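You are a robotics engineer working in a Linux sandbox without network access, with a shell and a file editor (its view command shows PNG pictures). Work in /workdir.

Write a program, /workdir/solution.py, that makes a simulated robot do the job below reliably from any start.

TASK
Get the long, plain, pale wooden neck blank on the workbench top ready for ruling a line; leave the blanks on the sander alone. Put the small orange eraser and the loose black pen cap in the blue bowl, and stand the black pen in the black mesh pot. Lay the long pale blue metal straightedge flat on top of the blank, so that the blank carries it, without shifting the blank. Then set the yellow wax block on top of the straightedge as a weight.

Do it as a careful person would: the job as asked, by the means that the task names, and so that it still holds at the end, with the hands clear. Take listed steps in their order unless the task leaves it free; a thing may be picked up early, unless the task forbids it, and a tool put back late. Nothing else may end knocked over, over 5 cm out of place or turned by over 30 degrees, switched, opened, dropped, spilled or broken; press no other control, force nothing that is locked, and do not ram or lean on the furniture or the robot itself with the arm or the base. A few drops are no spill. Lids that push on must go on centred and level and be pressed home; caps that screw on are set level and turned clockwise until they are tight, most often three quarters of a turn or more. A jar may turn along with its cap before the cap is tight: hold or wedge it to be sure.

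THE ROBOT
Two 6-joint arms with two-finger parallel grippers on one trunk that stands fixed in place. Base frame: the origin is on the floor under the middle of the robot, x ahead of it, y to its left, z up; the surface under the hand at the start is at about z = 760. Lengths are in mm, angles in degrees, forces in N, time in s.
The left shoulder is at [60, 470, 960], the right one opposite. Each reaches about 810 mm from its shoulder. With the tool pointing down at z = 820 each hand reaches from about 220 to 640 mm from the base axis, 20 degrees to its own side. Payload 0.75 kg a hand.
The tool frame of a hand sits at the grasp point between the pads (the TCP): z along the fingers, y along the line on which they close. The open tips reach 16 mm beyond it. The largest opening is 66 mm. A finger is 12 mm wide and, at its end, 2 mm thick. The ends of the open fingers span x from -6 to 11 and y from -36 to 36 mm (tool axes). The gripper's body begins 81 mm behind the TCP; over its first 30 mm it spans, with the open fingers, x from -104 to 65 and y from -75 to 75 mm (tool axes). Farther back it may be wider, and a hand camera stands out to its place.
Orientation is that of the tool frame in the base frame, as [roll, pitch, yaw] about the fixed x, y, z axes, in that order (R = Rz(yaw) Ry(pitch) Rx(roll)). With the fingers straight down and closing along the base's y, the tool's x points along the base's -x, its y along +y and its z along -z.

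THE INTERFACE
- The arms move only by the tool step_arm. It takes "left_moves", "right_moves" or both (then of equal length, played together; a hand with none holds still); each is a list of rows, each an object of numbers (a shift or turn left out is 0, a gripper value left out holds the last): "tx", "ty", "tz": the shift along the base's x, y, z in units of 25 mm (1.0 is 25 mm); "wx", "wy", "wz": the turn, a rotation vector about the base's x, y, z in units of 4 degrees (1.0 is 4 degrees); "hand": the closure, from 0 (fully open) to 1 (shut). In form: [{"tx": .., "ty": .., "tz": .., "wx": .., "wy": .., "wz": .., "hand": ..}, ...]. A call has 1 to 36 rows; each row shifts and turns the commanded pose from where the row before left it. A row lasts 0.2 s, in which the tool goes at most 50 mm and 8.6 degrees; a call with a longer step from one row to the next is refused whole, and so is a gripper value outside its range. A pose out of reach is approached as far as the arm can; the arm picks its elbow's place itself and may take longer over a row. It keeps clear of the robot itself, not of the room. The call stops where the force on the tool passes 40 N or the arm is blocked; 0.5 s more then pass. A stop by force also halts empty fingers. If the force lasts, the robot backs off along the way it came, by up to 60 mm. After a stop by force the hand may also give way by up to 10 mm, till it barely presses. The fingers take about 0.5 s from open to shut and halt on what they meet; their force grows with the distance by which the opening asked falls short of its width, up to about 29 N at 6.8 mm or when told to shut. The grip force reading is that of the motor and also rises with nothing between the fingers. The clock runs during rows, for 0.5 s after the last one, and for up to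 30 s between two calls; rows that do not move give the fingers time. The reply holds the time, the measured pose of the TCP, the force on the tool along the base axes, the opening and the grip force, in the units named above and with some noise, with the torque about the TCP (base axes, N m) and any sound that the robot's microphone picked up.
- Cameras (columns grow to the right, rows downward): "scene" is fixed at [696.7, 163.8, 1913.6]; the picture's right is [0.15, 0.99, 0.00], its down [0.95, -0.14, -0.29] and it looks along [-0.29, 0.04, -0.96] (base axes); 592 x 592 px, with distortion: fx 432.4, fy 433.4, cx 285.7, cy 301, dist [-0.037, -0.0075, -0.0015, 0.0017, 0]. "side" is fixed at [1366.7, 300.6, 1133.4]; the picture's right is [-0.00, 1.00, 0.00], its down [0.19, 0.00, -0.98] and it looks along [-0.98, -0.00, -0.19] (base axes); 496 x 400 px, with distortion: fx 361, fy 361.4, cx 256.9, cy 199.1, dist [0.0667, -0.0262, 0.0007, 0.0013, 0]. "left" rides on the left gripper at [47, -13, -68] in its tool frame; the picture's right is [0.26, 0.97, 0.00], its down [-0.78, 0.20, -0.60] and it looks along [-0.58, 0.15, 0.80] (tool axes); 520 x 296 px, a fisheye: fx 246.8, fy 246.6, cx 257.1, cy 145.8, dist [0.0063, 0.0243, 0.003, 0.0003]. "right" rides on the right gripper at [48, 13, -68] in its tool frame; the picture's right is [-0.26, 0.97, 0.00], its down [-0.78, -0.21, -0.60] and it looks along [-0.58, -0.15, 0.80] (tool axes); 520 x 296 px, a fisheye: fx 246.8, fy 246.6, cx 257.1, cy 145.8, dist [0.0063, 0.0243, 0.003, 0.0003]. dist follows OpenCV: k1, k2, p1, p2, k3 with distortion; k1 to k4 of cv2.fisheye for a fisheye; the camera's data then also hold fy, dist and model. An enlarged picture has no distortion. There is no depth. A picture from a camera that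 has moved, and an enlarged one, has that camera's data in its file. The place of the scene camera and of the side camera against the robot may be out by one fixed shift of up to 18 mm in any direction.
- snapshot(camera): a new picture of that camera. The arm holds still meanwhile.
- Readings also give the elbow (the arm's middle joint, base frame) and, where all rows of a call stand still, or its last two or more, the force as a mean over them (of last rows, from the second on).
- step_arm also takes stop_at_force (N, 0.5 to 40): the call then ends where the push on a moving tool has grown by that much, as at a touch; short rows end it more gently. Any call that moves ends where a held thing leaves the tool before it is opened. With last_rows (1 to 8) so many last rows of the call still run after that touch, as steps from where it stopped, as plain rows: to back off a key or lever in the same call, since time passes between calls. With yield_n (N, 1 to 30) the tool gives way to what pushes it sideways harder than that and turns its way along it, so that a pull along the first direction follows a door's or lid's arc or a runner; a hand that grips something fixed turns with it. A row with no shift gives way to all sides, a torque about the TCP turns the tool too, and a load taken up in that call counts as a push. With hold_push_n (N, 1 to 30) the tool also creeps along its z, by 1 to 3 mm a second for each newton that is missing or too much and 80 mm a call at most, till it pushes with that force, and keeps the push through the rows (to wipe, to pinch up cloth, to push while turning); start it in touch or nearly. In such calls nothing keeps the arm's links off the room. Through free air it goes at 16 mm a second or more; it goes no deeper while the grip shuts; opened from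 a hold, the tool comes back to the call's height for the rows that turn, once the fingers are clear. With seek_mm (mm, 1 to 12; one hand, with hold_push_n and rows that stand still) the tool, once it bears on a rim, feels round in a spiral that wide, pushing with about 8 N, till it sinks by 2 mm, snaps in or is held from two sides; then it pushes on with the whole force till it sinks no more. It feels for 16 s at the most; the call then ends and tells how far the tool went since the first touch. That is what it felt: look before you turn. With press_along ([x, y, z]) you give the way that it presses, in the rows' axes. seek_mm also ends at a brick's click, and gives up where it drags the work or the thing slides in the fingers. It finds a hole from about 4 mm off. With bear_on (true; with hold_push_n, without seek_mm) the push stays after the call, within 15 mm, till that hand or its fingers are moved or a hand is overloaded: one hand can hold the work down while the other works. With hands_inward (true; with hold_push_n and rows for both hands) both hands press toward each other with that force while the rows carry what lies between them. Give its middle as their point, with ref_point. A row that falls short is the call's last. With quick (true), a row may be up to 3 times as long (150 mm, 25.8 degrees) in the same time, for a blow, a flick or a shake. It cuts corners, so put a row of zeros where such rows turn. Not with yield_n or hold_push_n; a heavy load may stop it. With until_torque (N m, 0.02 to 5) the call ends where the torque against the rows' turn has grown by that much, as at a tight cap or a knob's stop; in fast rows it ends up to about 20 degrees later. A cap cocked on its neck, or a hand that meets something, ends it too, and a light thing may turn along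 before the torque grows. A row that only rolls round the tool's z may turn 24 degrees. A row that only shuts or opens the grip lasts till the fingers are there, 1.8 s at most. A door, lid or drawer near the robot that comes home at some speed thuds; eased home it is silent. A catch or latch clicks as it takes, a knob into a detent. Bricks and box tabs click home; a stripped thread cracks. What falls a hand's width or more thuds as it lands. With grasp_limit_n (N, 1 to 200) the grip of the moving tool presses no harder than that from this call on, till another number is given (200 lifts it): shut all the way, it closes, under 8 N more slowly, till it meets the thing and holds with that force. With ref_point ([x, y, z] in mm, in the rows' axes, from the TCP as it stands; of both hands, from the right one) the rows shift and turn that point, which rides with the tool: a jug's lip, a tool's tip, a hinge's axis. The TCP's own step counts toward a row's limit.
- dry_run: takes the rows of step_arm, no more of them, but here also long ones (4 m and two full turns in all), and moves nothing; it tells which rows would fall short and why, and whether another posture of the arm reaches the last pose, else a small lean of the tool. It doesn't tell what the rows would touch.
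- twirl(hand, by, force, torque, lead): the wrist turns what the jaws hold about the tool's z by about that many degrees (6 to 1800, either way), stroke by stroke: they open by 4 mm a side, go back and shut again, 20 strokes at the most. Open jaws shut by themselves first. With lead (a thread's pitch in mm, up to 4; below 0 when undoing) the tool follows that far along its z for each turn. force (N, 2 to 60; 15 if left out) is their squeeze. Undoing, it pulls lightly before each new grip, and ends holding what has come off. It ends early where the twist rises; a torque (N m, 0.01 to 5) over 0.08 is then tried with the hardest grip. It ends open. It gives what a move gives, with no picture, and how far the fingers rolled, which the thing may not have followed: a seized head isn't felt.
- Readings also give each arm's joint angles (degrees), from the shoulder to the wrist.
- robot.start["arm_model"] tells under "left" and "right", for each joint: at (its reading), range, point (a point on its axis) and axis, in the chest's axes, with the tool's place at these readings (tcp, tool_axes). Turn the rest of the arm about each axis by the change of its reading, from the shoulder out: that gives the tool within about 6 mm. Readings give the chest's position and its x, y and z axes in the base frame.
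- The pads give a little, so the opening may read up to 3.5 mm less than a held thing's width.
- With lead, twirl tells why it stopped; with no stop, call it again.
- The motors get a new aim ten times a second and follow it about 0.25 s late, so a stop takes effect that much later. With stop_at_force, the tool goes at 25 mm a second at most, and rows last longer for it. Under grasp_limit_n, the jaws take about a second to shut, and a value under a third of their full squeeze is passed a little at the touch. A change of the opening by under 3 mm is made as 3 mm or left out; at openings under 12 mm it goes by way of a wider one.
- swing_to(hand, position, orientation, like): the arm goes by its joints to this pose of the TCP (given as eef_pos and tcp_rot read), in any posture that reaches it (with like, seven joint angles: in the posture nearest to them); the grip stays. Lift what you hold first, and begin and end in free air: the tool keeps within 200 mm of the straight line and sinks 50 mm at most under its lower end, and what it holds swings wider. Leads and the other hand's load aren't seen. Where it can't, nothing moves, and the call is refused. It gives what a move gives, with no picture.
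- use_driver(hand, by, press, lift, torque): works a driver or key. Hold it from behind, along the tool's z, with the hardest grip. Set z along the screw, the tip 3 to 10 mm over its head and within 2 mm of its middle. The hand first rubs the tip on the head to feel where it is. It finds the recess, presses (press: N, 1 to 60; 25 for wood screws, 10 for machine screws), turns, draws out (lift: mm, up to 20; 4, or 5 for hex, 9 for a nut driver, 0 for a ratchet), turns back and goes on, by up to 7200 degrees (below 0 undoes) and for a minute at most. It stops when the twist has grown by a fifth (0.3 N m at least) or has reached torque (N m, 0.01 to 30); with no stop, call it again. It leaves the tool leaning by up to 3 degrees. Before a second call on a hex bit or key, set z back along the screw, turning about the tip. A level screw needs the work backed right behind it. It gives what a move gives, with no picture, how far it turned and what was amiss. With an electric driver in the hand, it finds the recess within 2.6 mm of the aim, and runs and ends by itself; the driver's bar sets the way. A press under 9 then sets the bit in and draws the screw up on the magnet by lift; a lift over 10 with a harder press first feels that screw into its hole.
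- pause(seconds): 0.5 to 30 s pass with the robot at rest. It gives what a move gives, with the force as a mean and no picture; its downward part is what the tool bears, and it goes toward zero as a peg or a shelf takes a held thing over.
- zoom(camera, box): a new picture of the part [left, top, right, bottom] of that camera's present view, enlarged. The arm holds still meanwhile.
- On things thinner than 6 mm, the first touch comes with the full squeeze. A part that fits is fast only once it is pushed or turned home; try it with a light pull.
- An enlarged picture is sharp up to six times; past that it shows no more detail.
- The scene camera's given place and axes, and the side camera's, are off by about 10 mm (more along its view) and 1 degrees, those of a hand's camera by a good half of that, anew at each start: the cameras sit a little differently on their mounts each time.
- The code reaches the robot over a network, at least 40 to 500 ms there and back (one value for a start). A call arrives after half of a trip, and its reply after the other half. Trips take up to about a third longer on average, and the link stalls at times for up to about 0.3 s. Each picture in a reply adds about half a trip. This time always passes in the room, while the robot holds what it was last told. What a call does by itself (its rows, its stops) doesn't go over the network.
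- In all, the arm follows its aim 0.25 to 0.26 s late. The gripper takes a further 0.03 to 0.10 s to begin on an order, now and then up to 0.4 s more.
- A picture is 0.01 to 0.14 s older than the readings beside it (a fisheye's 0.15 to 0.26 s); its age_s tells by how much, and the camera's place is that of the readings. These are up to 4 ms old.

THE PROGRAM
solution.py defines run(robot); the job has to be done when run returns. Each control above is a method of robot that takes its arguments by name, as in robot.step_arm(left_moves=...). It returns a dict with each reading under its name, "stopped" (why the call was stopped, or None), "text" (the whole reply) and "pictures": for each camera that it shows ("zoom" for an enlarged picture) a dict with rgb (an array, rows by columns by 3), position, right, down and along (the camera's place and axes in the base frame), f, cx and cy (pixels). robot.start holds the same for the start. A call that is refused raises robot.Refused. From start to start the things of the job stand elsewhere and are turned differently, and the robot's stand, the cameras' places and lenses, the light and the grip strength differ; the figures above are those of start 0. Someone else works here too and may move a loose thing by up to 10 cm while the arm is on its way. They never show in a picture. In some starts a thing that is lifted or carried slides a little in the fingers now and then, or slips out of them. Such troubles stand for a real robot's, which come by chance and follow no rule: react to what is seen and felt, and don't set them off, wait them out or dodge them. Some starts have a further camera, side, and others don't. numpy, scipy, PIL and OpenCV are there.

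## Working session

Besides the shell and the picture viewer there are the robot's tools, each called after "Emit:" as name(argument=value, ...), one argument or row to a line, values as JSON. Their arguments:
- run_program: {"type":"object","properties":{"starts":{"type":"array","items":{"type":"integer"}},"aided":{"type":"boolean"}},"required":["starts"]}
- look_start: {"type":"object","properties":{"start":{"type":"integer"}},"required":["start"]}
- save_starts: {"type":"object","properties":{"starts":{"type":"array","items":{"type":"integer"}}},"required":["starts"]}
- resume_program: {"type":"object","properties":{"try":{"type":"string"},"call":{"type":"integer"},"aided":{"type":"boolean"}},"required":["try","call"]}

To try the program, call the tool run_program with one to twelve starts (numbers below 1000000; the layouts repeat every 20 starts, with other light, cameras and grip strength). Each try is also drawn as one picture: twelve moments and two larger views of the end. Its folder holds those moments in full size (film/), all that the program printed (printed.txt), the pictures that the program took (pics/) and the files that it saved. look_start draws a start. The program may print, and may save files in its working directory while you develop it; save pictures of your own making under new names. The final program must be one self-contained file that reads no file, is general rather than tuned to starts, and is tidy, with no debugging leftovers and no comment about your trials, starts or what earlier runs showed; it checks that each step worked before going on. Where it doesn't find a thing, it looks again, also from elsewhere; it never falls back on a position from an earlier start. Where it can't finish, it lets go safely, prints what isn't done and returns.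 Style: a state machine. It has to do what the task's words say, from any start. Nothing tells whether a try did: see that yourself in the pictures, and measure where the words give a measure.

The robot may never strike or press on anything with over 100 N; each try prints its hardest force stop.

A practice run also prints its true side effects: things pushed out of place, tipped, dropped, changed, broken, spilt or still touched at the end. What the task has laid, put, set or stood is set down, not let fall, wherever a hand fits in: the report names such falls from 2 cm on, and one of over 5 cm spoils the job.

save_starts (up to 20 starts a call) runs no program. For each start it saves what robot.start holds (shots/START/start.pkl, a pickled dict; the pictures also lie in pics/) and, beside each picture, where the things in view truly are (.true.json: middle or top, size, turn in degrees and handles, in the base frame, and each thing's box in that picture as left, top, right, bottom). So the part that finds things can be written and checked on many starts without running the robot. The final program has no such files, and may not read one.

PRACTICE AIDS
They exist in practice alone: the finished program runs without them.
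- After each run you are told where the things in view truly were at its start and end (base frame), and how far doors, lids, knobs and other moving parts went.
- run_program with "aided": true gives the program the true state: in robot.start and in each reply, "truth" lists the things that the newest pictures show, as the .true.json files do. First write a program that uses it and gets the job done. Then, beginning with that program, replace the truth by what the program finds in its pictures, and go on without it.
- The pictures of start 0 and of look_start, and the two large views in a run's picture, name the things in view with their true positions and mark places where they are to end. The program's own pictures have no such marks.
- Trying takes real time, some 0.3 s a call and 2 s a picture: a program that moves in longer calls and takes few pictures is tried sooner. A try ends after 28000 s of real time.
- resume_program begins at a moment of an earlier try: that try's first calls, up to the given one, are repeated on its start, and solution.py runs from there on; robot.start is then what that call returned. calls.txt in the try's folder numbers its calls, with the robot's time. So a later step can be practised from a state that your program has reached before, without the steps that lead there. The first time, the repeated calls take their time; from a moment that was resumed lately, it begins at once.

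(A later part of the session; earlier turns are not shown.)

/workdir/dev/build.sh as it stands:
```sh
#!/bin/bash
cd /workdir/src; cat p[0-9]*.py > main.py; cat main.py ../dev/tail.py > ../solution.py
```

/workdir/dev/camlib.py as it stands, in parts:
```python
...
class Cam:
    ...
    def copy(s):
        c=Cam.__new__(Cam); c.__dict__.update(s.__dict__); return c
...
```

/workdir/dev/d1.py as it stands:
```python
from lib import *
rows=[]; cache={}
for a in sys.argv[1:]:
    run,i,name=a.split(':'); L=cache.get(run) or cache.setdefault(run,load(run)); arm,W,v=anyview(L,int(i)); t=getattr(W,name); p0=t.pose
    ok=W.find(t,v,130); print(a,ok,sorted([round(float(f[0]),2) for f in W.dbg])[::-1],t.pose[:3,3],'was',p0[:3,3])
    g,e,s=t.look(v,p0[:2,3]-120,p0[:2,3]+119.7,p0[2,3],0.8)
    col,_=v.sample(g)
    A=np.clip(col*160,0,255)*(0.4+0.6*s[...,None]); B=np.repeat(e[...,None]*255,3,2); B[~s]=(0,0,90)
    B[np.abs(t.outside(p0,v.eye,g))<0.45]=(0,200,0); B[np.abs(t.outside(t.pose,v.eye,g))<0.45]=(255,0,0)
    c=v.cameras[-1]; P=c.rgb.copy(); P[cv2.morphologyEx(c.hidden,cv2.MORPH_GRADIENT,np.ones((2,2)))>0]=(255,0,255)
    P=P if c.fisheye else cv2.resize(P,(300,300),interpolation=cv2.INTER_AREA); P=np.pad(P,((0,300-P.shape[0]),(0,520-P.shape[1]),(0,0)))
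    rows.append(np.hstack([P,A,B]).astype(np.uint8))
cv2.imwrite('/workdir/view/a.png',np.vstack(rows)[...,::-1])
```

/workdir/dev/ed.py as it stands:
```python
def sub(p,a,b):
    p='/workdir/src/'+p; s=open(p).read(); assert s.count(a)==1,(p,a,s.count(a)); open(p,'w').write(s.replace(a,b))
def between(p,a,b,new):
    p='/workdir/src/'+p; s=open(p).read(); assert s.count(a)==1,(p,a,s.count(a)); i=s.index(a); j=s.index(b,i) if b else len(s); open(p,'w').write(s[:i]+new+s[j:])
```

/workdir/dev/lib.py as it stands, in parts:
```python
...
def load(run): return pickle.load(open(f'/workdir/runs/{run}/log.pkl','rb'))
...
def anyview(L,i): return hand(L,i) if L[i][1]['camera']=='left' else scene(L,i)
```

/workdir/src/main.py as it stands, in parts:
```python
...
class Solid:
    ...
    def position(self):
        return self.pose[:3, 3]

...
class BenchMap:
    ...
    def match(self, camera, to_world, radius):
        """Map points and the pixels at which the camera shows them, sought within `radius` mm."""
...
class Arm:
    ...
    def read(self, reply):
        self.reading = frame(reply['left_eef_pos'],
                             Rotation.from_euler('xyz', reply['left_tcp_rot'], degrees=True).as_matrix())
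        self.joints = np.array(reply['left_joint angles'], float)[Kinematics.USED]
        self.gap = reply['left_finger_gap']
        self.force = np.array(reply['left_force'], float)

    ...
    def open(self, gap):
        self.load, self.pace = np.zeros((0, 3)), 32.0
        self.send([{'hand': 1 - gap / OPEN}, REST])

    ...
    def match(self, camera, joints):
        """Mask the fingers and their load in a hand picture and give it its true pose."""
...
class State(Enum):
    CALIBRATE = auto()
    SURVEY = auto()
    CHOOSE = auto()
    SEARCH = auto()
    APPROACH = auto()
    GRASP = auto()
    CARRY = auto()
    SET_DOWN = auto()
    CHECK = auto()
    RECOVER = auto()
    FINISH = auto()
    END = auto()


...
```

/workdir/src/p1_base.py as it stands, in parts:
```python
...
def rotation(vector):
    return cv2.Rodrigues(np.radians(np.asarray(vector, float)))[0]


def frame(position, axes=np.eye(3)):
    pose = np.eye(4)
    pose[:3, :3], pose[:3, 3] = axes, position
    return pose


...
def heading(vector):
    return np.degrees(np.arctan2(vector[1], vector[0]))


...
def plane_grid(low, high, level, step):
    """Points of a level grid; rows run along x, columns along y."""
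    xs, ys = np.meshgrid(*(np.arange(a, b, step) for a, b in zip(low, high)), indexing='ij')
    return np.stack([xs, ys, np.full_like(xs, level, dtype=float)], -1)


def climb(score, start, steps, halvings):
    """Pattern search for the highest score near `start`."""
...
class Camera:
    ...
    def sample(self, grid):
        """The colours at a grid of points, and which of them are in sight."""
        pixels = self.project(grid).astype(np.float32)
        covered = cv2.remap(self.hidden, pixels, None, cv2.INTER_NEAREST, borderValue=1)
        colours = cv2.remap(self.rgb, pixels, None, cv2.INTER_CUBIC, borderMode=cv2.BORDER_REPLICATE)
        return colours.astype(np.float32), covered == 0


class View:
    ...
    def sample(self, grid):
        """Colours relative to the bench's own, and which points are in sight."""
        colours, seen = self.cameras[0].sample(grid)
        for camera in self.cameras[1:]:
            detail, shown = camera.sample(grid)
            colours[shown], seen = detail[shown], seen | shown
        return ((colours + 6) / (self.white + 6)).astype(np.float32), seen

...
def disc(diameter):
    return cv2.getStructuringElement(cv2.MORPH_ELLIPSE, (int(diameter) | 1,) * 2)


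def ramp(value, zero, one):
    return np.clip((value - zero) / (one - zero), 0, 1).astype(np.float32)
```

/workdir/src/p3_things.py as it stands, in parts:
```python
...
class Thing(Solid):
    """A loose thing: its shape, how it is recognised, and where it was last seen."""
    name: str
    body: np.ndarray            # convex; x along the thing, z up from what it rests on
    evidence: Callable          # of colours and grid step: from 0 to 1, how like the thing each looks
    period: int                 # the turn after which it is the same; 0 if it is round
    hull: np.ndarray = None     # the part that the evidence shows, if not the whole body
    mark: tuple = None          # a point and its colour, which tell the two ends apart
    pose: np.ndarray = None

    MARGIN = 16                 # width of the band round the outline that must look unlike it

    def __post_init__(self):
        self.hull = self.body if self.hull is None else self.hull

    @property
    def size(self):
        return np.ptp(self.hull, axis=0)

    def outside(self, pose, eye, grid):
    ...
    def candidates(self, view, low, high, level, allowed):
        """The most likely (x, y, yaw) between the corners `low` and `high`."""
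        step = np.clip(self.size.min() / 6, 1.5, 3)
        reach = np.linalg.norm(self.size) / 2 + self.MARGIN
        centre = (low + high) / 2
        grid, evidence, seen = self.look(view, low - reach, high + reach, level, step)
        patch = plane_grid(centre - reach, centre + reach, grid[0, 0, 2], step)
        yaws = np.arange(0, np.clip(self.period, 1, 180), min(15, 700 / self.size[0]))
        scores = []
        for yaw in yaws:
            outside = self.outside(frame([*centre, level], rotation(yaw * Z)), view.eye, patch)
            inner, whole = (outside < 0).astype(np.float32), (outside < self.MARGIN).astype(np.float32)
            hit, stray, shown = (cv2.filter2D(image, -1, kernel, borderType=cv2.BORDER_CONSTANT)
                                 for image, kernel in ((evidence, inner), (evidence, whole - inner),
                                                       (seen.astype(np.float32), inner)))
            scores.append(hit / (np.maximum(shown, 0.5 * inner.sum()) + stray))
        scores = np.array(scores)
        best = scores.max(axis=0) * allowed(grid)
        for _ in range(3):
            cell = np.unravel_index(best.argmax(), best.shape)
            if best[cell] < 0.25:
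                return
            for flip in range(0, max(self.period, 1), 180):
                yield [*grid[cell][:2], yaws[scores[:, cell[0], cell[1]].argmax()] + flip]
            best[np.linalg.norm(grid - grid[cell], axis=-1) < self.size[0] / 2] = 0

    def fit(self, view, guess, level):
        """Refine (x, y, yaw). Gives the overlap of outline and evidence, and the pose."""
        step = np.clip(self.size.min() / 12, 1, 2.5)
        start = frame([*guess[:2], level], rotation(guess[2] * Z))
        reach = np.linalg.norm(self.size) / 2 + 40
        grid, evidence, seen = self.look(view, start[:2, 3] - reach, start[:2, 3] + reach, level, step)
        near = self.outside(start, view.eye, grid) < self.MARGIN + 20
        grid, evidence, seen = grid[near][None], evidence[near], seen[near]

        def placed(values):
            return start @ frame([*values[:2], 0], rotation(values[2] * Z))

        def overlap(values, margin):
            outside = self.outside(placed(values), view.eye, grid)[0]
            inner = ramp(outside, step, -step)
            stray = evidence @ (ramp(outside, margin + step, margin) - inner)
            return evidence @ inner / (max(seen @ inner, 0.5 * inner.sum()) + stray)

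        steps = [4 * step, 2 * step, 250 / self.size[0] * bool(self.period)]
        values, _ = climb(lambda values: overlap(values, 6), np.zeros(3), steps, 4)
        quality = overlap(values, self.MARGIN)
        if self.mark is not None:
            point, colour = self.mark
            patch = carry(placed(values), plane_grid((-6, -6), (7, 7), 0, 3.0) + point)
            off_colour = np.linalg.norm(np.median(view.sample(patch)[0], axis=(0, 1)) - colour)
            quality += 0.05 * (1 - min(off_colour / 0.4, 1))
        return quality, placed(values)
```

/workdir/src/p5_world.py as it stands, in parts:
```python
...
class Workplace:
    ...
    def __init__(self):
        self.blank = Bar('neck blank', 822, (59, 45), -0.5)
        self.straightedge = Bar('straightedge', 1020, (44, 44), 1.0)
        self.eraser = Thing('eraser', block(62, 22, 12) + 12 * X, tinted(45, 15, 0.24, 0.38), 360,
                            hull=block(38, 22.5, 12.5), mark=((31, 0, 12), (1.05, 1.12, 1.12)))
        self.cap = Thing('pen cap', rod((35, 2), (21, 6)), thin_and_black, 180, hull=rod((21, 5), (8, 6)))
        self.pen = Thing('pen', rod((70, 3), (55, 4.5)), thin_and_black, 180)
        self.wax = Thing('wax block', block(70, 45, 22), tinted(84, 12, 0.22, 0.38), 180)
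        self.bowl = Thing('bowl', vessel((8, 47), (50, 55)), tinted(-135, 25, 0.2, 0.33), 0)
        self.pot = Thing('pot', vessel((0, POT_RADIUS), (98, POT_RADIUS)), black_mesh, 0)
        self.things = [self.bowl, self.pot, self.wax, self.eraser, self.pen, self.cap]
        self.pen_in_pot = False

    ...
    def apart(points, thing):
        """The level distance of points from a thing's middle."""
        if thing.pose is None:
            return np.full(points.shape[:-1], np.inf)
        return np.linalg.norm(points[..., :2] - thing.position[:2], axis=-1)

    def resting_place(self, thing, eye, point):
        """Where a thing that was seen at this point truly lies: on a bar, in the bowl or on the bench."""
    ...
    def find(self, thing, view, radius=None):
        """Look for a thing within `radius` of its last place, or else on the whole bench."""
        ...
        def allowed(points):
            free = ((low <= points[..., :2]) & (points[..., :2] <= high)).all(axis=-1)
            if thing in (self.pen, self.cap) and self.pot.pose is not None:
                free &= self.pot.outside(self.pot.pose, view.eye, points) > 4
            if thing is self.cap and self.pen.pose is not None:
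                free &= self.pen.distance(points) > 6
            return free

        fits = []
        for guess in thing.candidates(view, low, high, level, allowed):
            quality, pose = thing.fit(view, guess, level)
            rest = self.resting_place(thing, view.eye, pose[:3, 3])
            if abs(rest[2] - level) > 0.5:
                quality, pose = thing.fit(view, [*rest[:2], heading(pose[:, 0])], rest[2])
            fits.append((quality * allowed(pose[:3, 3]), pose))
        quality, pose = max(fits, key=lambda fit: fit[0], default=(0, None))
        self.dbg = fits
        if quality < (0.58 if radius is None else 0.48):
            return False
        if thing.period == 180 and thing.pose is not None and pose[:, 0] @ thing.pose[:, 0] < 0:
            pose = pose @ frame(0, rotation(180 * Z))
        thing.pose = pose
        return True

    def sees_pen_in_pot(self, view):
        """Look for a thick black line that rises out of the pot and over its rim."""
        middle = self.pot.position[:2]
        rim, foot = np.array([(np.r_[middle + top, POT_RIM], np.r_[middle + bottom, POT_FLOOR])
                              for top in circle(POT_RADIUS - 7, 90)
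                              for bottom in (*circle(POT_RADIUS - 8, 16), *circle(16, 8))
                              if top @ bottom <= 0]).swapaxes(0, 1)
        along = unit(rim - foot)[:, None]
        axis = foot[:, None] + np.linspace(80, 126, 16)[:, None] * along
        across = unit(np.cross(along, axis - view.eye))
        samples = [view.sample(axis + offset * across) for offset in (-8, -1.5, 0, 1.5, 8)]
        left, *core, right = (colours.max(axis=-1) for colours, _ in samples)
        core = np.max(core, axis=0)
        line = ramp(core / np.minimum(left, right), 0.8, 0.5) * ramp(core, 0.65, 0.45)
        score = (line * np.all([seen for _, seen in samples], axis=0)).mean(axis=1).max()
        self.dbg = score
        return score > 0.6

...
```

```bash
cd /workdir; sed -n '/APPROACH pen call/,$p' runs/010_start2/trace.txt | cut -c1-210 | head -120; cat dev/pics.py; cat dev/tt.py
```

```text
APPROACH pen call 94 t177
 grasp (-38, 180, -10, 0) cost 1
  95 t188 14r d [-167.4 -163.9   -7.4] tip [336.9  76.8 856.5] F [ 2. -3.  1.] gap 66.0 
  96 t190 6r d [-1.6  1.5 -7.1] tip [336.3  80.1 848.8] F [ 4. -5.  0.] gap 66.0 
  97 t193 2r d [0. 0. 0.] tip [336.2  80.3 848.1] F [ 5. -9.  0.] gap 25.8 
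 place True 49/51 own [ 0.33 -0.07  0.31  0.03 -0.14 -0.03]
 find pen hand True q[0.66 0.66 0.  ] [334.  125.4 782. ] yaw 90.00 true [338.0, 130.0, 786.0] yaw 1.0 tilt 90
GRASP pen call 99 t193
  100 t198 8r d [ -3.    6.3 -33.3] tip [331.7  88.4 816.1] F [ 1. -4.  1.] gap 25.8 
  101 t200 8r d [  1.9  -1.1 -17.2] tip [335.4  87.  799.5] F [-4.  7. -0.] gap 25.8 
  102 t202 7r d [-1.5  0.3 -8.9] tip [333.3  88.7 790.6] F [-5.  9. -1.] gap 25.8 
  103 t204 7r d [ 0.5 -1.3 -4.4] tip [334.5  87.5 787. ] F [-6. 11.  0.] gap 25.8 
  104 t206 7r d [-0.5 -0.  -3.2] tip [334.1  86.8 783.6] F [-3.  6.  1.] gap 25.8 
 lowered err [ 0.19 -0.57 -0.29 -0.09  0.06  0.01]
  105 t209 5r d [0. 0. 0.] tip [334.5  86.3 783.6] F [ 4. -6.  3.] gap 7.5 
  106 t211 9r d [ 0.6  1.6 65.6] tip [333.5  87.6 841.5] F [-1.  0. -4.] gap 7.5 
  107 t213 6r d [ 0.3 -0.   7.6] tip [334.   86.8 848.3] F [ 2. -4. -4.] gap 7.5 
CARRY pen call 107 t213
  108 t216 11r d [ 0.6  0.5 96.3] tip [336.2  84.6 945.2] F [ 10. -16.   3.] gap 7.5 
  109 t222 25r d [158.8 -17.1   8.4] tip [518.   58.  986.9] F [-10.   6.  -0.] gap 7.5 
  110 t224 6r d [ 1.2 -1.6 -1. ] tip [519.6  56.3 987.4] F [-7.  4.  0.] gap 7.5 
 find pot scene True q[0.59 0.58 0.57] [419.1 125.6 760. ] yaw 0.00 true [523.0, 66.0, 809.0] yaw 162.0 tilt 0
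  113 t232 36r d [-101.2   95.    23.9] tip [402.7 175.5 982.6] F [ 2. -4.  7.] gap 7.5 
  114 t236 14r d [  1.7 -60.8  11. ] tip [422.  124.8 988.6] F [0. 1. 0.] gap 7.5 
  115 t237 6r d [-2.3  1.2 -2.6] tip [419.7 124.8 983.3] F [  5. -15.  -2.] gap 7.5 
 find pot scene True q[0.89 0.87 0.86] [517.7  60.5 760. ] yaw 0.00 true [523.0, 66.0, 809.0] yaw 162.0 tilt 0
  118 t246 36r d [-17.3 -23.2 -38.8] tip [380.1  63.7 979.8] F [ 2. -2.  7.] gap 7.5 
  119 t249 14r d [114.8  -8.1   5.6] tip [515.6  59.3 986.1] F [-2.  1.  2.] gap 7.5 
  120 t251 6r d [ 1.4 -1.7 -0.3] tip [517.7  58.  985.8] F [-6.  4. -0.] gap 7.5 
 find pot scene True q[0.62 0.57 0.57] [418.6 139.1 760. ] yaw 0.00 true [523.0, 66.0, 809.0] yaw 162.0 tilt 0
  123 t255 12r d [-88.8  84.6  -0.3] tip [417.6 137.5 988.4] F [-10.   3.  -2.] gap 7.5 
 find pot scene True q[0.9  0.87 0.85] [518.4  58.6 760. ] yaw 0.00 true [523.0, 66.0, 809.0] yaw 162.0 tilt 0
!! CARRY: the pot is somewhere else at each look
RECOVER pen call 125 t255
  127 t262 26r d [ -71.1  -65.8 -107.1] tip [332.9  90.5 850. ] F [-0.  1.  0.] gap 7.5 
  128 t264 6r d [ 0.8 -2.8 -1.2] tip [334.4  87.7 847. ] F [ 1. -3. -2.] gap 7.5 
 find bowl scene True q[0.77 0.74 0.74] [512.9 222.6 760. ] yaw 0.00 true [518.0, 228.0, 785.0] yaw 69.0 tilt 0
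 find pot scene True q[0.89 0.89 0.85] [517.4  60.3 760. ] yaw 0.00 true [523.0, 66.0, 809.0] yaw 162.0 tilt 0
CARRY pen call 132 t264
  133 t268 11r d [ 0.6  0.5 96.3] tip [334.1  86.6 939.7] F [ 2.  0. -3.] gap 7.5 
  134 t274 25r d [159.1 -17.5  14. ] tip [518.6  57.3 987.5] F [-1.  1.  0.] gap 7.5 
  135 t276 6r d [-0.7  0.7 -1.4] tip [517.6  56.8 986.8] F [-6.  3.  0.] gap 7.5 
 find pot scene True q[0.61 0.58 0.57] [416.6 129.4 760. ] yaw 0.00 true [523.0, 66.0, 809.0] yaw 162.0 tilt 0
  138 t280 12r d [-91.6  76.6  -1.2] tip [416.8 128.7 985.7] F [-2.  1. -3.] gap 7.5 
 find pot scene True q[0.9  0.87 0.85] [518.7  59.5 760. ] yaw 0.00 true [523.0, 66.0, 809.0] yaw 162.0 tilt 0
  141 t283 12r d [ 92.5 -76.2   1.1] tip [519.6  57.3 984.9] F [11. -4.  1.] gap 7.5 
  142 t285 6r d [-1.4 -0.7  0.7] tip [518.9  57.  986.5] F [ 1. -0.  0.] gap 7.5 
 find pot scene True q[0.61 0.58 0.58] [417.8 130.4 760. ] yaw 0.00 true [523.0, 66.0, 809.0] yaw 162.0 tilt 0
  145 t294 36r d [-103.7   98.5   23.7] tip [394.7 179.9 982.5] F [ 2. -2.  5.] gap 7.5 
  146 t297 15r d [  4.5 -60.3  11.8] tip [418.7 129.9 989.3] F [-1.  3. -1.] gap 7.5 
  147 t299 6r d [-0.2  1.  -3.2] tip [418.3 130.6 983.6] F [ 0.  2. -1.] gap 7.5 
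 find pot scene True q[0.89 0.87 0.86] [518.4  60.1 760. ] yaw 0.00 true [523.0, 66.0, 809.0] yaw 162.0 tilt 0
!! CARRY: the pot is somewhere else at each look
RECOVER pen call 149 t299
  151 t308 34r d [ -62.2  -19.2 -138.8] tip [329.1  90.7 849.9] F [ 4. -9.  1.] gap 7.5 
  152 t310 6r d [ 4.3 -3.2 -0.7] tip [334.4  87.  847.8] F [-3.  4. -4.] gap 7.5 
 find bowl scene True q[0.77 0.74 0.74] [512.9 222.6 760. ] yaw 0.00 true [518.0, 228.0, 785.0] yaw 69.0 tilt 0
 find pot scene True q[0.89 0.89 0.85] [517.4  60.3 760. ] yaw 0.00 true [523.0, 66.0, 809.0] yaw 162.0 tilt 0
CARRY pen call 156 t310
  157 t314 11r d [ 0.6  0.5 96.3] tip [336.6  84.8 942.4] F [ 1. -3. -1.] gap 7.5 
  158 t320 25r d [156.8 -15.8  11.2] tip [517.4  58.4 985.4] F [-6.  1. -1.] gap 7.5 
  159 t321 6r d [ 0.6 -0.5  0.7] tip [517.3  57.6 988. ] F [-7.  3.  0.] gap 7.5 
 find pot scene True q[0.61 0.58 0.57] [416.6 132.4 760. ] yaw 0.00 true [523.0, 66.0, 809.0] yaw 162.0 tilt 0
  162 t330 36r d [-104.   100.1   22.6] tip [396.3 181.3 983.5] F [ 2. -3.  6.] gap 7.5 
  163 t334 15r d [  5.2 -60.6  11.4] tip [418.9 132.6 988. ] F [-3. 11. -2.] gap 7.5 
  164 t335 6r d [-1.8  0.3 -1.9] tip [418.1 132.6 983.4] F [ 0.  1. -2.] gap 7.5 
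 find pot scene True q[0.9  0.88 0.85] [517.7  60.2 760. ] yaw 0.00 true [523.0, 66.0, 809.0] yaw 162.0 tilt 0
  167 t344 36r d [-23.4 -26.2 -38.1] tip [371.4  68.2 980.9] F [ 2. -2.  6.] gap 7.5 
  168 t348 15r d [121.5 -12.9   4.9] tip [515.8  56.9 985.6] F [-2.  1. -0.] gap 7.5 
  169 t349 6r d [1.1 0.4 0.1] tip [517.6  58.5 986.1] F [ 3. -2. -0.] gap 7.5 
 find pot scene True q[0.61 0.57 0.57] [416.8 132.4 760. ] yaw 0.00 true [523.0, 66.0, 809.0] yaw 162.0 tilt 0
  172 t358 36r d [-103.9   99.4   24.1] tip [394.7 182.8 984.2] F [ 1. -3.  6.] gap 7.5 
  173 t362 15r d [  5.1 -60.8  11.8] tip [419.  133.3 988.4] F [-0.  3. -2.] gap 7.5 
  174 t363 6r d [-1.6 -0.3 -2.3] tip [417.5 131.9 985.4] F [ 4. -7. -1.] gap 7.5 
 find pot scene True q[0.9  0.87 0.86] [517.7  60.2 760. ] yaw 0.00 true [523.0, 66.0, 809.0] yaw 162.0 tilt 0
!! CARRY: the pot is somewhere else at each look
RECOVER pen call 176 t363
  178 t372 34r d [ -61.4  -20.5 -140.6] tip [329.2  91.4 851.2] F [-5.  7. -2.] gap 7.5 
  179 t374 6r d [ 4.1 -3.8 -2.1] tip [334.   86.6 849.9] F [-2.  3. -1.] gap 7.5 
 find bowl scene True q[0.77 0.74 0.74] [512.9 222.6 760. ] yaw 0.00 true [518.0, 228.0, 785.0] yaw 69.0 tilt 0
 find pot scene True q[0.89 0.89 0.85] [517.4  60.3 760. ] yaw 0.00 true [523.0, 66.0, 809.0] yaw 162.0 tilt 0
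CARRY pen call 183 t374
  184 t378 11r d [ 0.6  0.5 96.3] tip [335.7  84.3 939.6] F [ 3. -6. -2.] gap 7.5 
  185 t380 6r d [-1.7  2.4  6.5] tip [335.2  86.  946.3] F [  7. -15.   1.] gap 7.5 
  186 t386 25r d [158.1 -17.1   7.3] tip [516.   58.1 987.3] F [-10.   3.  -0.] gap 7.5 
  187 t387 6r d [ 1.8 -0.3 -1.3] tip [517.1  56.9 987.6] F [-10.   4.  -0.] gap 7.5 
 find pot scene True q[0.61 0.57 0.57] [416.6 132.4 760. ] yaw 0.00 true [523.0, 66.0, 809.0] yaw 162.0 tilt 0
  190 t396 36r d [-103.9  100.7   23. ] tip [396.  182.6 983.2] F [ 2. -3.  5.] gap 7.5 
  191 t399 15r d [  5.2 -60.6  11.5] tip [419.1 132.7 986.9] F [-4. 12. -1.] gap 7.5 
  192 t401 6r d [-2.1  0.3 -0.8] tip [417.5 132.4 982.3] F [-0.  2. -4.] gap 7.5 
 find pot scene True q[0.9  0.88 0.85] [517.7  60.2 760. ] yaw 0.00 true [523.0, 66.0, 809.0] yaw 162.0 tilt 0
  195 t410 36r d [-23.  -26.  -37.3] tip [372.5  68.7 982.3] F [ 3. -2.  7.] gap 7.5 
  196 t413 15r d [121.7 -12.9   5.1] tip [515.5  58.4 987. ] F [-8.  4. -0.] gap 7.5 
  197 t415 7r d [ 1.3 -1.2 -1.4] tip [517.9  57.3 985.9] F [-4.  2. -0.] gap 7.5 
 find pot scene True q[0.61 0.58 0.57] [416.8 129.4 760. ] yaw 0.00 true [523.0, 66.0, 809.0] yaw 162.0 tilt 0
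  200 t419 12r d [-92.   75.9  -0.5] tip [417.2 128.8 985.2] F [ 3. -2. -4.] gap 7.5 
  201 t421 6r d [-0.2  0.3  1.2] tip [416.3 129.7 984.6] F [ 7. -2. -4.] gap 7.5 
 find pot scene True q[0.89 0.86 0.85] [518.2  60.1 760. ] yaw 0.00 true [523.0, 66.0, 809.0] yaw 162.0 tilt 0
!! CARRY: the pot is somewhere else at each look
RECOVER pen call 203 t421
  205 t428 26r d [ -68.7  -58.4 -103.7] tip [331.9  90.3 856.4] F [-1.  2.  0.] gap 7.5 
  206 t430 6r d [ 1.8 -2.5 -7.6] tip [333.8  86.  847.8] F [ 3. -6.  2.] gap 7.5 
 find bowl scene True q[0.77 0.74 0.74] [512.9 222.6 760. ] yaw 0.00 true [518.0, 228.0, 785.0] yaw 69.0 tilt 0
 find pot scene True q[0.89 0.89 0.85] [517.4  60.3 760. ] yaw 0.00 true [523.0, 66.0, 809.0] yaw 162.0 tilt 0
CARRY pen call 210 t430
  211 t434 11r d [ 0.6  0.5 96.3] tip [336.1  84.1 937.7] F [ 10. -16.   2.] gap 7.5 
  212 t436 6r d [-2.3  2.1  6.2] tip [332.9  86.2 943.4] F [-0.  2. -5.] gap 7.5 
  213 t442 24r d [160.4 -17.4  10.2] tip [518.6  57.7 987.8] F [-3.  1.  2.] gap 7.5 
  214 t443 6r d [-0.8  0.3 -1.6] tip [516.4  57.9 987. ] F [-8.  4.  0.] gap 7.5 
 find pot scene True q[0.63 0.58 0.57] [415.3 139.1 760. ] yaw 0.00 true [523.0, 66.0, 809.0] yaw 162.0 tilt 0
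  217 t447 12r d [-90.7  84.9  -1.3] tip [416.  138.6 986.7] F [ 2. -1. -4.] gap 7.5 
 find pot scene True q[0.9  0.86 0.85] [518.4  59.1 760. ] yaw 0.00 true [523.0, 66.0, 809.0] yaw 162.0 tilt 0
  220 t451 13r d [ 91.8 -86.3   0. ] tip [518.4  57.6 984.6] F [-7.  2. -1.] gap 7.5 
  221 t453 6r d [-0.3 -1.3  0.9] tip [518.9  56.5 989.2] F [ 4. -2.  2.] gap 7.5 
 find pot scene True q[0.6  0.57 0.57] [417.6 134.3 760. ] yaw 0.00 true [523.0, 66.0, 809.0] yaw 162.0 tilt 0
  224 t461 36r d [-104.9  102.3   21.7] tip [393.1 182.2 982.7] F [ 1. -0.  5.] gap 7.5 
  225 t465 15r d [  5.5 -59.9  11.1] tip [417.5 133.9 986.2] F [-0.  2.  0.] gap 7.5 
  226 t467 6r d [ 0.7  1.  -0. ] tip [418.1 133.4 984.5] F [ 3. -6. -2.] gap 7.5 
 find pot scene True q[0.88 0.86 0.86] [517.4  60.6 760. ] yaw 0.00 true [523.0, 66.0, 809.0] yaw 162.0 tilt 0
!! CARRY: the pot is somewhere else at each look
import sys,pickle,cv2,numpy as np
L=pickle.load(open(f'/workdir/runs/{sys.argv[1]}/log.pkl','rb')); ims=[]
ids=[int(a) for a in sys.argv[2:]]
if not ids: print([(i,k.get('camera')[0]+n[0]) for i,(n,k,r,_) in enumerate(L) if n in('snapshot','zoom')]); sys.exit()
for i in ids:
    im=next(iter(L[i][2]['pictures'].values()))['rgb']; im=cv2.resize(im,None,fx=520/im.shape[1],fy=520/im.shape[1],interpolation=cv2.INTER_AREA).copy()
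    ims.append(cv2.putText(im,str(i),(20,25),0,.7,(255,0,0),2))
n=3 if len(ims)>4 or len(ims)==3 else min(2,len(ims)); rows=[]
for k in range(0,len(ims),n):
    R=ims[k:k+n]; h=max(i.shape[0] for i in R); R=np.hstack([np.pad(i,((0,h-i.shape[0]),(0,0),(0,0))) for i in R]); rows.append(np.pad(R,((0,0),(0,520*n-R.shape[1]),(0,0))))
cv2.imwrite('/workdir/view/a.png',np.vstack(rows)[...,::-1])
from tc import *
N={'eraser':'eraser','pen cap':'pen cap','pen':'ballpoint pen','wax block':'wax block','bowl':'parts bowl','pot':'pen pot'}
def rep(W,th,ok,T):
    f=sorted(W.dbg,key=lambda f:-f[0]); c=np.array(T[N[th.name]]['centre'][:2])
    if not f: return f'{th.name[:6]} --'
    other=[q for q,p in f if np.linalg.norm(p[:2,3]-f[0][1][:2,3])>15]
    e=f[0][1][:2,3]-c
    return f"{th.name[:6]} {f[0][0]:.2f}/{max(other,default=0):.2f} ({e[0]:.1f},{e[1]:.1f})"+(f" {heading(f[0][1][:,0]):.0f}" if th.period else '')
if __name__=='__main__':
  for d in sys.argv[1:]:
    L,v,C,H,bl,se=setup(d); G=pickle.load(open(f'gt_{d}.pkl','rb')); T=truth(d.split('start')[1])
    for c in v.cameras: c.pose=displaced(c.given,G['scene'])
    W=Workplace(); W.straightedge.locate(v); W.blank.locate(v,beside=W.straightedge); v.balance(W.bare_bench())
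    t0=time.time(); print(d,' | '.join(rep(W,th,W.find(th,v),T) for th in W.things),round(time.time()-t0,1))
    C.fit_fingers([h[0] for h in H[:4]],H[0][2]); P=[th.pose for th in W.things]
    for g in G['views'][:(4 if len(H)<10 else 30)]:
        c=next(h[0] for h in H if np.allclose(h[0].given[:3,3],g['cam'].pos)); hide(C,c,g['mv']['left_finger_gap']); c.pose=displaced(c.given,g['x'])
        hv=View([c]).balance(W.bare_bench()); o=[]
        for th,p in zip(W.things,P):
            th.pose=p; pts=carry(p,th.hull)[None]; vis=c.sample(pts)[1].mean()
            if vis>0.5 and np.linalg.norm(p[:2,3]-hv.eye[:2])<1.3*(hv.eye[2]-780):
                o.append(rep(W,th,W.find(th,hv,110),T)+f' v{vis:.1f}'); th.pose=p
        if o: print('    ',' | '.join(o))
```

```bash
cd /workdir/dev; python d1.py 010_start1:96:pen 010_start9:103:pen 010_start9:88:cap 010_start7:74:cap
```

```text
010_start1:96:pen True [0.5, 0.48] [396.71 124.42 782.  ] was [398.71  79.21 782.  ]
010_start9:103:pen False [0.47, 0.32, 0.15] [390.21  77.71 782.  ] was [390.21  77.71 782.  ]
010_start9:88:cap False [0.43, 0.34] [566.44  82.52 777.44] was [566.44  82.52 777.44]
010_start7:74:cap True [0.57, 0.53, 0.37] [368.35 -45.4  782.  ] was [374.85 -47.15 782.  ]
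```

View /workdir/view/a.png

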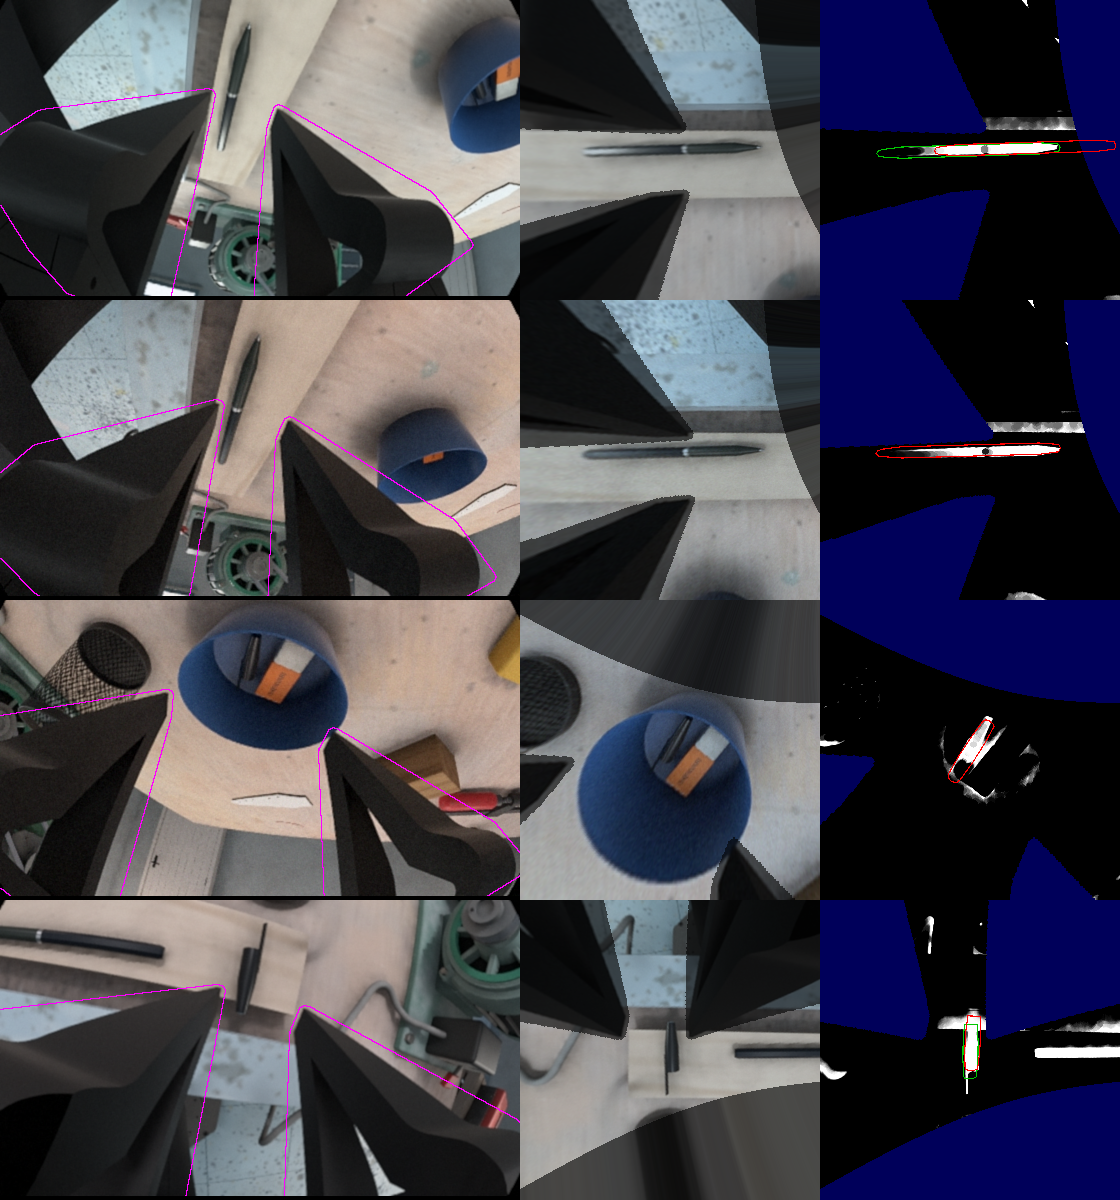

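```bash
cd /workdir/dev; cat > /tmp/e.py <<'EOF'
from ed import *
between('p3_things.py','        near = self.outside(start, view.eye, grid) < self.MARGIN + 20','        if self.mark is not None:','''        outside = self.outside(start, view.eye, grid)
        area, near = (outside < 0).sum(), outside < self.margin + 20
        grid, evidence, seen = grid[near][None], evidence[near], seen[near]

        def placed(values):
            return start @ frame([*values[:2], 0], rotation(values[2] * Z))

        def shares(values, margin):
            """The evidence in the outline, what is in sight of it, and the evidence round it."""
            outside = self.outside(placed(values), view.eye, grid)[0]
            inner = ramp(outside, step, -step)
            return np.array([evidence @ inner, seen @ inner,
                             evidence @ (ramp(outside, margin + step, margin) - inner)]) / area

        steps = [4 * step, 2 * step, 250 / self.size[0] * bool(self.period)]
        values, _ = climb(lambda values: shares(values, 5) @ [1, -0.4, -0.3] - 0.001 * np.hypot(*values[:2]),
                          np.zeros(3), steps, 4)
        hit, shown, stray = shares(values, self.margin)
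        quality = hit / (max(shown, 0.4) + stray)
''')
sub('p3_things.py','''    pose: np.ndarray = None

    MARGIN = 16                 # width of the band round the outline that must look unlike it
''','''    margin: float = 16          # width of the band round the outline that must look unlike it
    sure: float = 0.58          # the overlap from which it counts as found in a new place
    pose: np.ndarray = None
''')
s=open('/workdir/src/p3_things.py').read().replace('self.MARGIN','self.margin'); open('/workdir/src/p3_things.py','w').write(s)
between('p5_world.py','        fits = []\n        for guess in thing.candidates','        if thing.period == 180','''        guesses = [(guess, level) for guess in thing.candidates(view, low, high, level, allowed)]
        if thing.pose is not None:
            guesses.append(([*thing.position[:2], heading(thing.pose[:, 0])], thing.position[2]))
        fits = []
        for guess, level in guesses:
            quality, pose = thing.fit(view, guess, level)
            rest = self.resting_place(thing, view.eye, pose[:3, 3])
            if abs(rest[2] - level) > 0.5:
                quality, pose = thing.fit(view, [*rest[:2], heading(pose[:, 0])], rest[2])
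            expected = np.exp(-(self.apart(pose[:3, 3], thing) / 25)**2)
            fits.append(((quality + 0.15 * expected) * allowed(pose[:3, 3]), pose))
        quality, pose = max(fits, key=lambda fit: fit[0], default=(0, None))
        self.dbg = fits
        if quality < thing.sure:
            return False
''')
sub('p5_world.py',"black_mesh, 0)","black_mesh, 0, sure=0.72)")
sub('p5_world.py',"return score > 0.6","return score > 0.5")
EOF
python /tmp/e.py; ./build.sh
cat > rf.py <<'EOF'
"""replay all near finds of logged runs"""
from lib import *
import re
N={'eraser':'eraser','pen cap':'pen cap','pen':'ballpoint pen','wax block':'wax block','bowl':'parts bowl','pot':'pen pot'}
def finds(run):
    L=load(run); lines=open(f'/workdir/runs/{run}/trace.txt').read().splitlines(); n=0; used=0; out=[]; st=''; last=None
    for l in lines:
        m=re.match(r'  (\d+) t',l); m2=re.match(r'([A-Z_]+) .*call (\d+)',l)
        if m: n=int(m[1]); last=None
        if m2: st=m2[1]; n=int(m2[2])
        m=re.match(r' find (.*) (hand|scene) (True|False).* true \[(.*)\] yaw',l)
        if m and st not in('CALIBRATE','SURVEY','RECOVER'):
            cam='left' if m[2]=='hand' else 'scene'
            i=last[1] if last and last[0]==cam else next(k for k in range(n+1,len(L)) if L[k][0]=='snapshot' and L[k][1]['camera']==cam)
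            last=(cam,i); out.append((i,st,m[1],np.array(eval(m[4]))))
    return L,out
if __name__=='__main__':
  for run in sys.argv[1:]:
    L,F=finds(run); o=[]; seen=set()
    for i,st,name,tr in F[:26]:
        arm,W,v=anyview(L,i); t=next(t for t in W.things if t.name==name)
        if t.pose is None: continue
        p0=t.position.copy(); ok=W.find(t,v,130); f=sorted(W.dbg,key=lambda f:-f[0]); b=f[0][1][:2,3]
        other=max([q for q,p in f if np.linalg.norm(p[:2,3]-b)>15],default=0)
        o.append(f"{i}{st[0:2]} {name[:5]}{'h' if v.cameras[0].fisheye else 's'} {f[0][0]:.2f}/{other:.2f}{'' if ok else 'X'} d({b[0]-p0[0]:.0f},{b[1]-p0[1]:.0f}) e({b[0]-tr[0]:.0f},{b[1]-tr[1]:.0f})")
    print(run,' | '.join(o))
EOF
python rf.py 009_start0 010_start1 010_start7 010_start9 010_start2
```

```text
009_start0 31AP eraseh 0.91/0.00 d(2,0) e(-7,-2) | 44CA bowlh 0.95/0.00 d(-5,2) e(-0,-0) | 55CH eraseh 0.91/0.53 d(-3,4) e(4,-11) | 60AP pen ch 0.79/0.00 d(-7,4) e(-6,0) | 64AP pen ch 0.80/0.00 d(-8,0) e(-5,1) | 78CA bowlh 0.85/0.00 d(1,1) e(2,0) | 89CH pen ch 0.58/0.30 d(-10,5) e(-2,7) | 95AP penh 0.67/0.15 d(2,-1) e(5,-3) | 99AP penh 0.66/0.13 d(-2,2) e(3,-5) | 103AP penh 0.59/0.15 d(-1,-8) e(1,-7) | 107AP penh 0.67/0.14 d(-2,4) e(0,-4) | 121CA pots 0.89/0.00 d(-4,2) e(0,-1) | 179AP wax bh 0.95/0.00 d(-1,-0) e(3,-2) | 195AP wax bh 0.94/0.00 d(0,1) e(3,-2) | 219CH wax bh 0.95/0.00 d(-4,2) e(1,-6)Traceback (most recent call last):
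  File "/tmp/e.py", line 1, in <module>
    from ed import *
ModuleNotFoundError: No module named 'ed'
Traceback (most recent call last):
  File "/workdir/dev/rf.py", line 23, in <module>
    p0=t.position.copy(); ok=W.find(t,v,130); f=sorted(W.dbg,key=lambda f:-f[0]); b=f[0][1][:2,3]
                                                                                    ~^^^
IndexError: list index out of range
```

```bash
cd /workdir/dev; PYTHONPATH=. python /tmp/e.py; ./build.sh; sed -i 's/f=sorted(W.dbg,key=lambda f:-f\[0\]);/f=sorted(W.dbg,key=lambda f:-f[0]) or [(0,t.pose)];/' rf.py; python rf.py 009_start0 010_start1 010_start7 010_start9 010_start2
```

```text
009_start0 31AP eraseh 1.06/0.00 d(2,1) e(-7,-2) | 44CA bowlh 1.09/0.77 d(-4,1) e(1,-2) | 55CH eraseh 1.06/0.53 d(-3,4) e(4,-10) | 60AP pen ch 0.93/0.00 d(-7,4) e(-6,0) | 64AP pen ch 0.93/0.00 d(-8,0) e(-5,0) | 78CA bowlh 1.00/0.00 d(1,1) e(2,1) | 89CH pen ch 0.71/0.39 d(-10,4) e(-2,6) | 95AP penh 0.82/0.05 d(2,-3) e(5,-5) | 99AP penh 0.82/0.09 d(-2,1) e(3,-6) | 103AP penh 0.73/0.07 d(-1,-8) e(2,-7) | 107AP penh 0.85/0.12 d(-2,2) e(0,-6) | 121CA pots 1.04/0.00 d(-4,2) e(0,-1) | 179AP wax bh 1.09/0.00 d(-1,-1) e(3,-3) | 195AP wax bh 1.09/0.00 d(-0,0) e(3,-3) | 219CH wax bh 1.09/0.00 d(-4,3) e(1,-5)
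010_start1 32AP eraseh 0.96/0.00 d(0,1) e(-2,5) | 43CA bowlh 1.11/0.88 d(0,1) e(9,6) | 55CH bowlh 0.97/0.00 d(0,-1) e(10,5) | 55CH eraseh 0.91/0.00 d(2,-2) e(2,12) | 62AP pen ch 0.86/0.00 d(-8,-0) e(-4,4) | 75CA bowlh 0.94/0.55 d(-5,-1) e(4,5) | 90CH bowlh 0.91/0.00 d(4,-3) e(4,5) | 90CH pen ch 0.77/0.34 d(7,-5) e(-3,8) | 96AP penh 0.65/0.51 d(-1,-0) e(10,-1) | 100AP penh 0.53/0.50X d(1,-42) e(10,2) | 104AP penh 0.69/0.57 d(0,1) e(10,-2) | 108AP penh 0.57/0.44X d(0,0) e(9,38) | 109AP pens 0.45/0.15X d(3,-36) e(12,2) | 123AP penh 0.64/0.40 d(0,0) e(11,-1) | 124AP pens 0.15/0.00X d(0,0) e(11,-1) | 138AP penh 0.64/0.37 d(0,-1) e(11,-2) | 151CA pots 1.03/0.00 d(5,3) e(17,8) | 200AP wax bh 1.09/0.00 d(-1,1) e(8,5) | 224CH wax bh 1.08/0.00 d(4,-2) e(7,2)
010_start7 33AP eraseh 0.99/0.00 d(-0,2) e(-19,-4) | 46CA bowlh 0.89/0.00 d(1,1) e(-8,-5) | 50CA bowlh 0.86/0.00 d(-20,14) e(-9,-6) | 54CA bowlh 0.90/0.00 d(-6,1) e(-6,-7) | 66CH bowlh 0.93/0.00 d(-8,2) e(-10,-7) | 66CH eraseh 0.96/0.00 d(0,-2) e(-1,-14) | 74AP pen ch 0.71/0.59 d(-6,2) e(-26,-4) | 88CA bowlh 0.83/0.58 d(0,0) e(-11,-6) | 100CH bowlh 0.98/0.00 d(-2,-2) e(-11,-6) | 100CH pen ch 0.81/0.36 d(5,-6) e(-16,1) | 108AP penh 0.66/0.55 d(1,5) e(-9,-5) | 112AP penh 0.58/0.52 d(0,-45) e(-9,-6) | 116AP penh 0.69/0.18 d(2,-2) e(-7,-5) | 127CA pots 0.98/0.00 d(5,7) e(-7,4) | 179AP wax bh 0.93/0.00 d(55,73) e(-9,-6) | 184AP wax bh 1.09/0.00 d(-0,1) e(-9,-7) | 211CH wax bh 1.08/0.00 d(3,-1) e(-9,-5)
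010_start9 32AP eraseh 0.98/0.00 d(-1,1) e(-8,5) | 44CA bowlh 1.11/0.00 d(0,0) e(3,4) | 55CH bowlh 0.99/0.00 d(0,0) e(4,5) | 55CH eraseh 0.92/0.00 d(1,3) e(13,-3) | 62AP pen ch 0.91/0.00 d(-2,0) e(-6,2) | 75CA bowlh 0.99/0.00 d(-1,-2) e(2,4) | 86CH bowlh 0.97/0.00 d(-2,-2) e(3,3) | 86CH pen ch 0.59/0.00 d(2,-3) e(-2,6) | 89CH pen cs 0.36/0.15X d(37,4) e(33,12) | 103AP penh 0.63/0.32 d(1,1) e(3,-1) | 104AP pens 0.54/0.00X d(2,6) e(4,3) | 118AP penh 0.62/0.18 d(-0,-0) e(3,-0) | 119AP pens 0.59/0.10 d(0,4) e(4,4) | 133AP penh 0.68/0.26 d(-1,0) e(3,0) | 146CA pots 1.08/0.00 d(-1,-2) e(-1,-3) | 190AP wax bh 0.26/0.15X d(45,-87) e(2,3) | 191AP wax bs 0.90/0.59 d(46,-85) e(4,5) | 197AP wax bh 1.07/0.00 d(-0,-1) e(4,4) | 224CH wax bh 1.08/0.00 d(3,2) e(1,1)
010_start2 31AP eraseh 1.06/0.00 d(1,1) e(-13,-5) | 41CA bowlh 1.09/0.00 d(0,1) e(-4,-6) | 56CH bowlh 0.96/0.00 d(0,0) e(-3,-7) | 56CH eraseh 0.98/0.00 d(2,-0) e(-12,-3) | 62AP pen ch 0.89/0.00 d(-0,0) e(-13,-6) | 77CA bowlh 0.89/0.00 d(-1,-1) e(-4,-7) | 92CH bowlh 0.92/0.00 d(0,-0) e(-5,-6) | 92CH pen ch 0.95/0.00 d(1,-0) e(-10,-3) | 99AP penh 0.81/0.00 d(-1,5) e(-4,-5) | 111CA pots 0.60/0.60X d(-109,59) e(-113,52) | 116CA pots 0.89/0.00 d(99,-64) e(-5,-5) | 121CA pots 0.62/0.58X d(-108,57) e(-113,52) | 124CA pots 0.90/0.13 d(100,-81) e(-5,-8) | 136CA pots 0.62/0.57X d(-108,75) e(-114,69) | 139CA pots 0.89/0.14 d(102,-69) e(-4,-6) | 143CA pots 0.62/0.58X d(-108,78) e(-113,71) | 148CA pots 0.89/0.00 d(101,-72) e(-5,-7) | 160CA pots 0.62/0.57X d(-108,77) e(-114,71) | 165CA pots 0.90/0.00 d(101,-72) e(-5,-5) | 170CA pots 0.62/0.57X d(-108,79) e(-114,73) | 175CA pots 0.90/0.00 d(101,-72) e(-5,-5) | 188CA pots 0.62/0.57X d(-108,78) e(-114,72) | 193CA pots 0.90/0.00 d(101,-72) e(-5,-5) | 198CA pots 0.62/0.57X d(-108,75) e(-114,69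) | 202CA pots 0.89/0.14 d(101,-69) e(-5,-6) | 215CA pots 0.64/0.57X d(-108,83) e(-114,77)
```

```bash
cd /workdir/dev; cat > /tmp/a.py <<'EOF'
from lib import *
for run,i in (('010_start1',96),('010_start9',103),('010_start7',108),('009_start0',95)):
    L=load(run); arm,W,v=anyview(L,i); t=W.pen; p=t.position
    g=plane_grid(p[:2]-[40,90],p[:2]+[40,90],786.5,1.0); c,s=v.sample(g); val=cv2.morphologyEx(c.max(-1),cv2.MORPH_OPEN,disc(5))
    print(run,'pen',val[32:49].min(0)[::8]); print('   side',val[55][::16],'gap',val[5:25].min(0)[::16]*s[15][::16])
EOF
PYTHONPATH=. python /tmp/a.py
```

```text
Traceback (most recent call last):
  File "/tmp/a.py", line 1, in <module>
    from lib import *
  File "/workdir/dev/lib.py", line 1, in <module>
    import sys,pickle,cv2,numpy as np
ModuleNotFoundError: No module named 'cv2'
```

```bash
cd /workdir/dev; echo $PYTHONPATH; cp /tmp/a.py a_.py; python a_.py
```

```text
010_start1 pen [1.08 1.07 1.07 0.7  0.52 0.51 0.5  0.43 0.35 0.34 0.29 0.29 0.27 0.38 0.27 0.28 0.25 0.23 0.2  0.23 0.48 0.86 0.89]
   side [1.08 1.07 1.07 1.04 1.05 1.05 1.04 1.01 1.03 1.03 1.   1.03] gap [0.   0.   0.   0.   0.   0.   0.   0.43 0.43 0.44 0.37 0.  ]
010_start9 pen [1.05 1.05 1.05 0.61 0.51 0.46 0.38 0.37 0.36 0.3  0.24 0.25 0.23 0.45 0.26 0.29 0.26 0.21 0.21 0.24 0.24 0.87 0.94]
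   side [1.06 1.05 1.06 1.   1.   1.03 1.02 0.97 1.02 1.02 1.01 1.07] gap [0.   0.   0.   0.   0.   0.   0.   0.43 0.41 0.43 0.42 0.38]
010_start7 pen [1.05 1.06 1.08 1.06 0.71 0.45 0.41 0.38 0.39 0.35 0.25 0.25 0.26 0.24 0.29 0.28 0.25 0.23 0.22 0.22 0.24 0.69 0.87]
   side [1.09 1.08 1.06 1.05 1.02 1.06 1.06 1.01 1.04 1.04 1.01 1.05] gap [0.   0.   0.   0.   0.   0.   0.   0.   0.42 0.42 0.39 0.  ]
009_start0 pen [1.02 1.01 0.81 0.4  0.39 0.31 0.26 0.26 0.27 0.21 0.23 0.17 0.21 0.23 0.24 0.23 0.21 0.2  0.21 0.21 0.61 0.88 0.89]
   side [1.04 0.99 1.   0.96 0.96 0.97 0.97 0.94 0.94 0.93 0.93 0.97] gap [0.   0.   0.   0.   0.   0.   0.   0.42 0.39 0.41 0.36 0.37]
```

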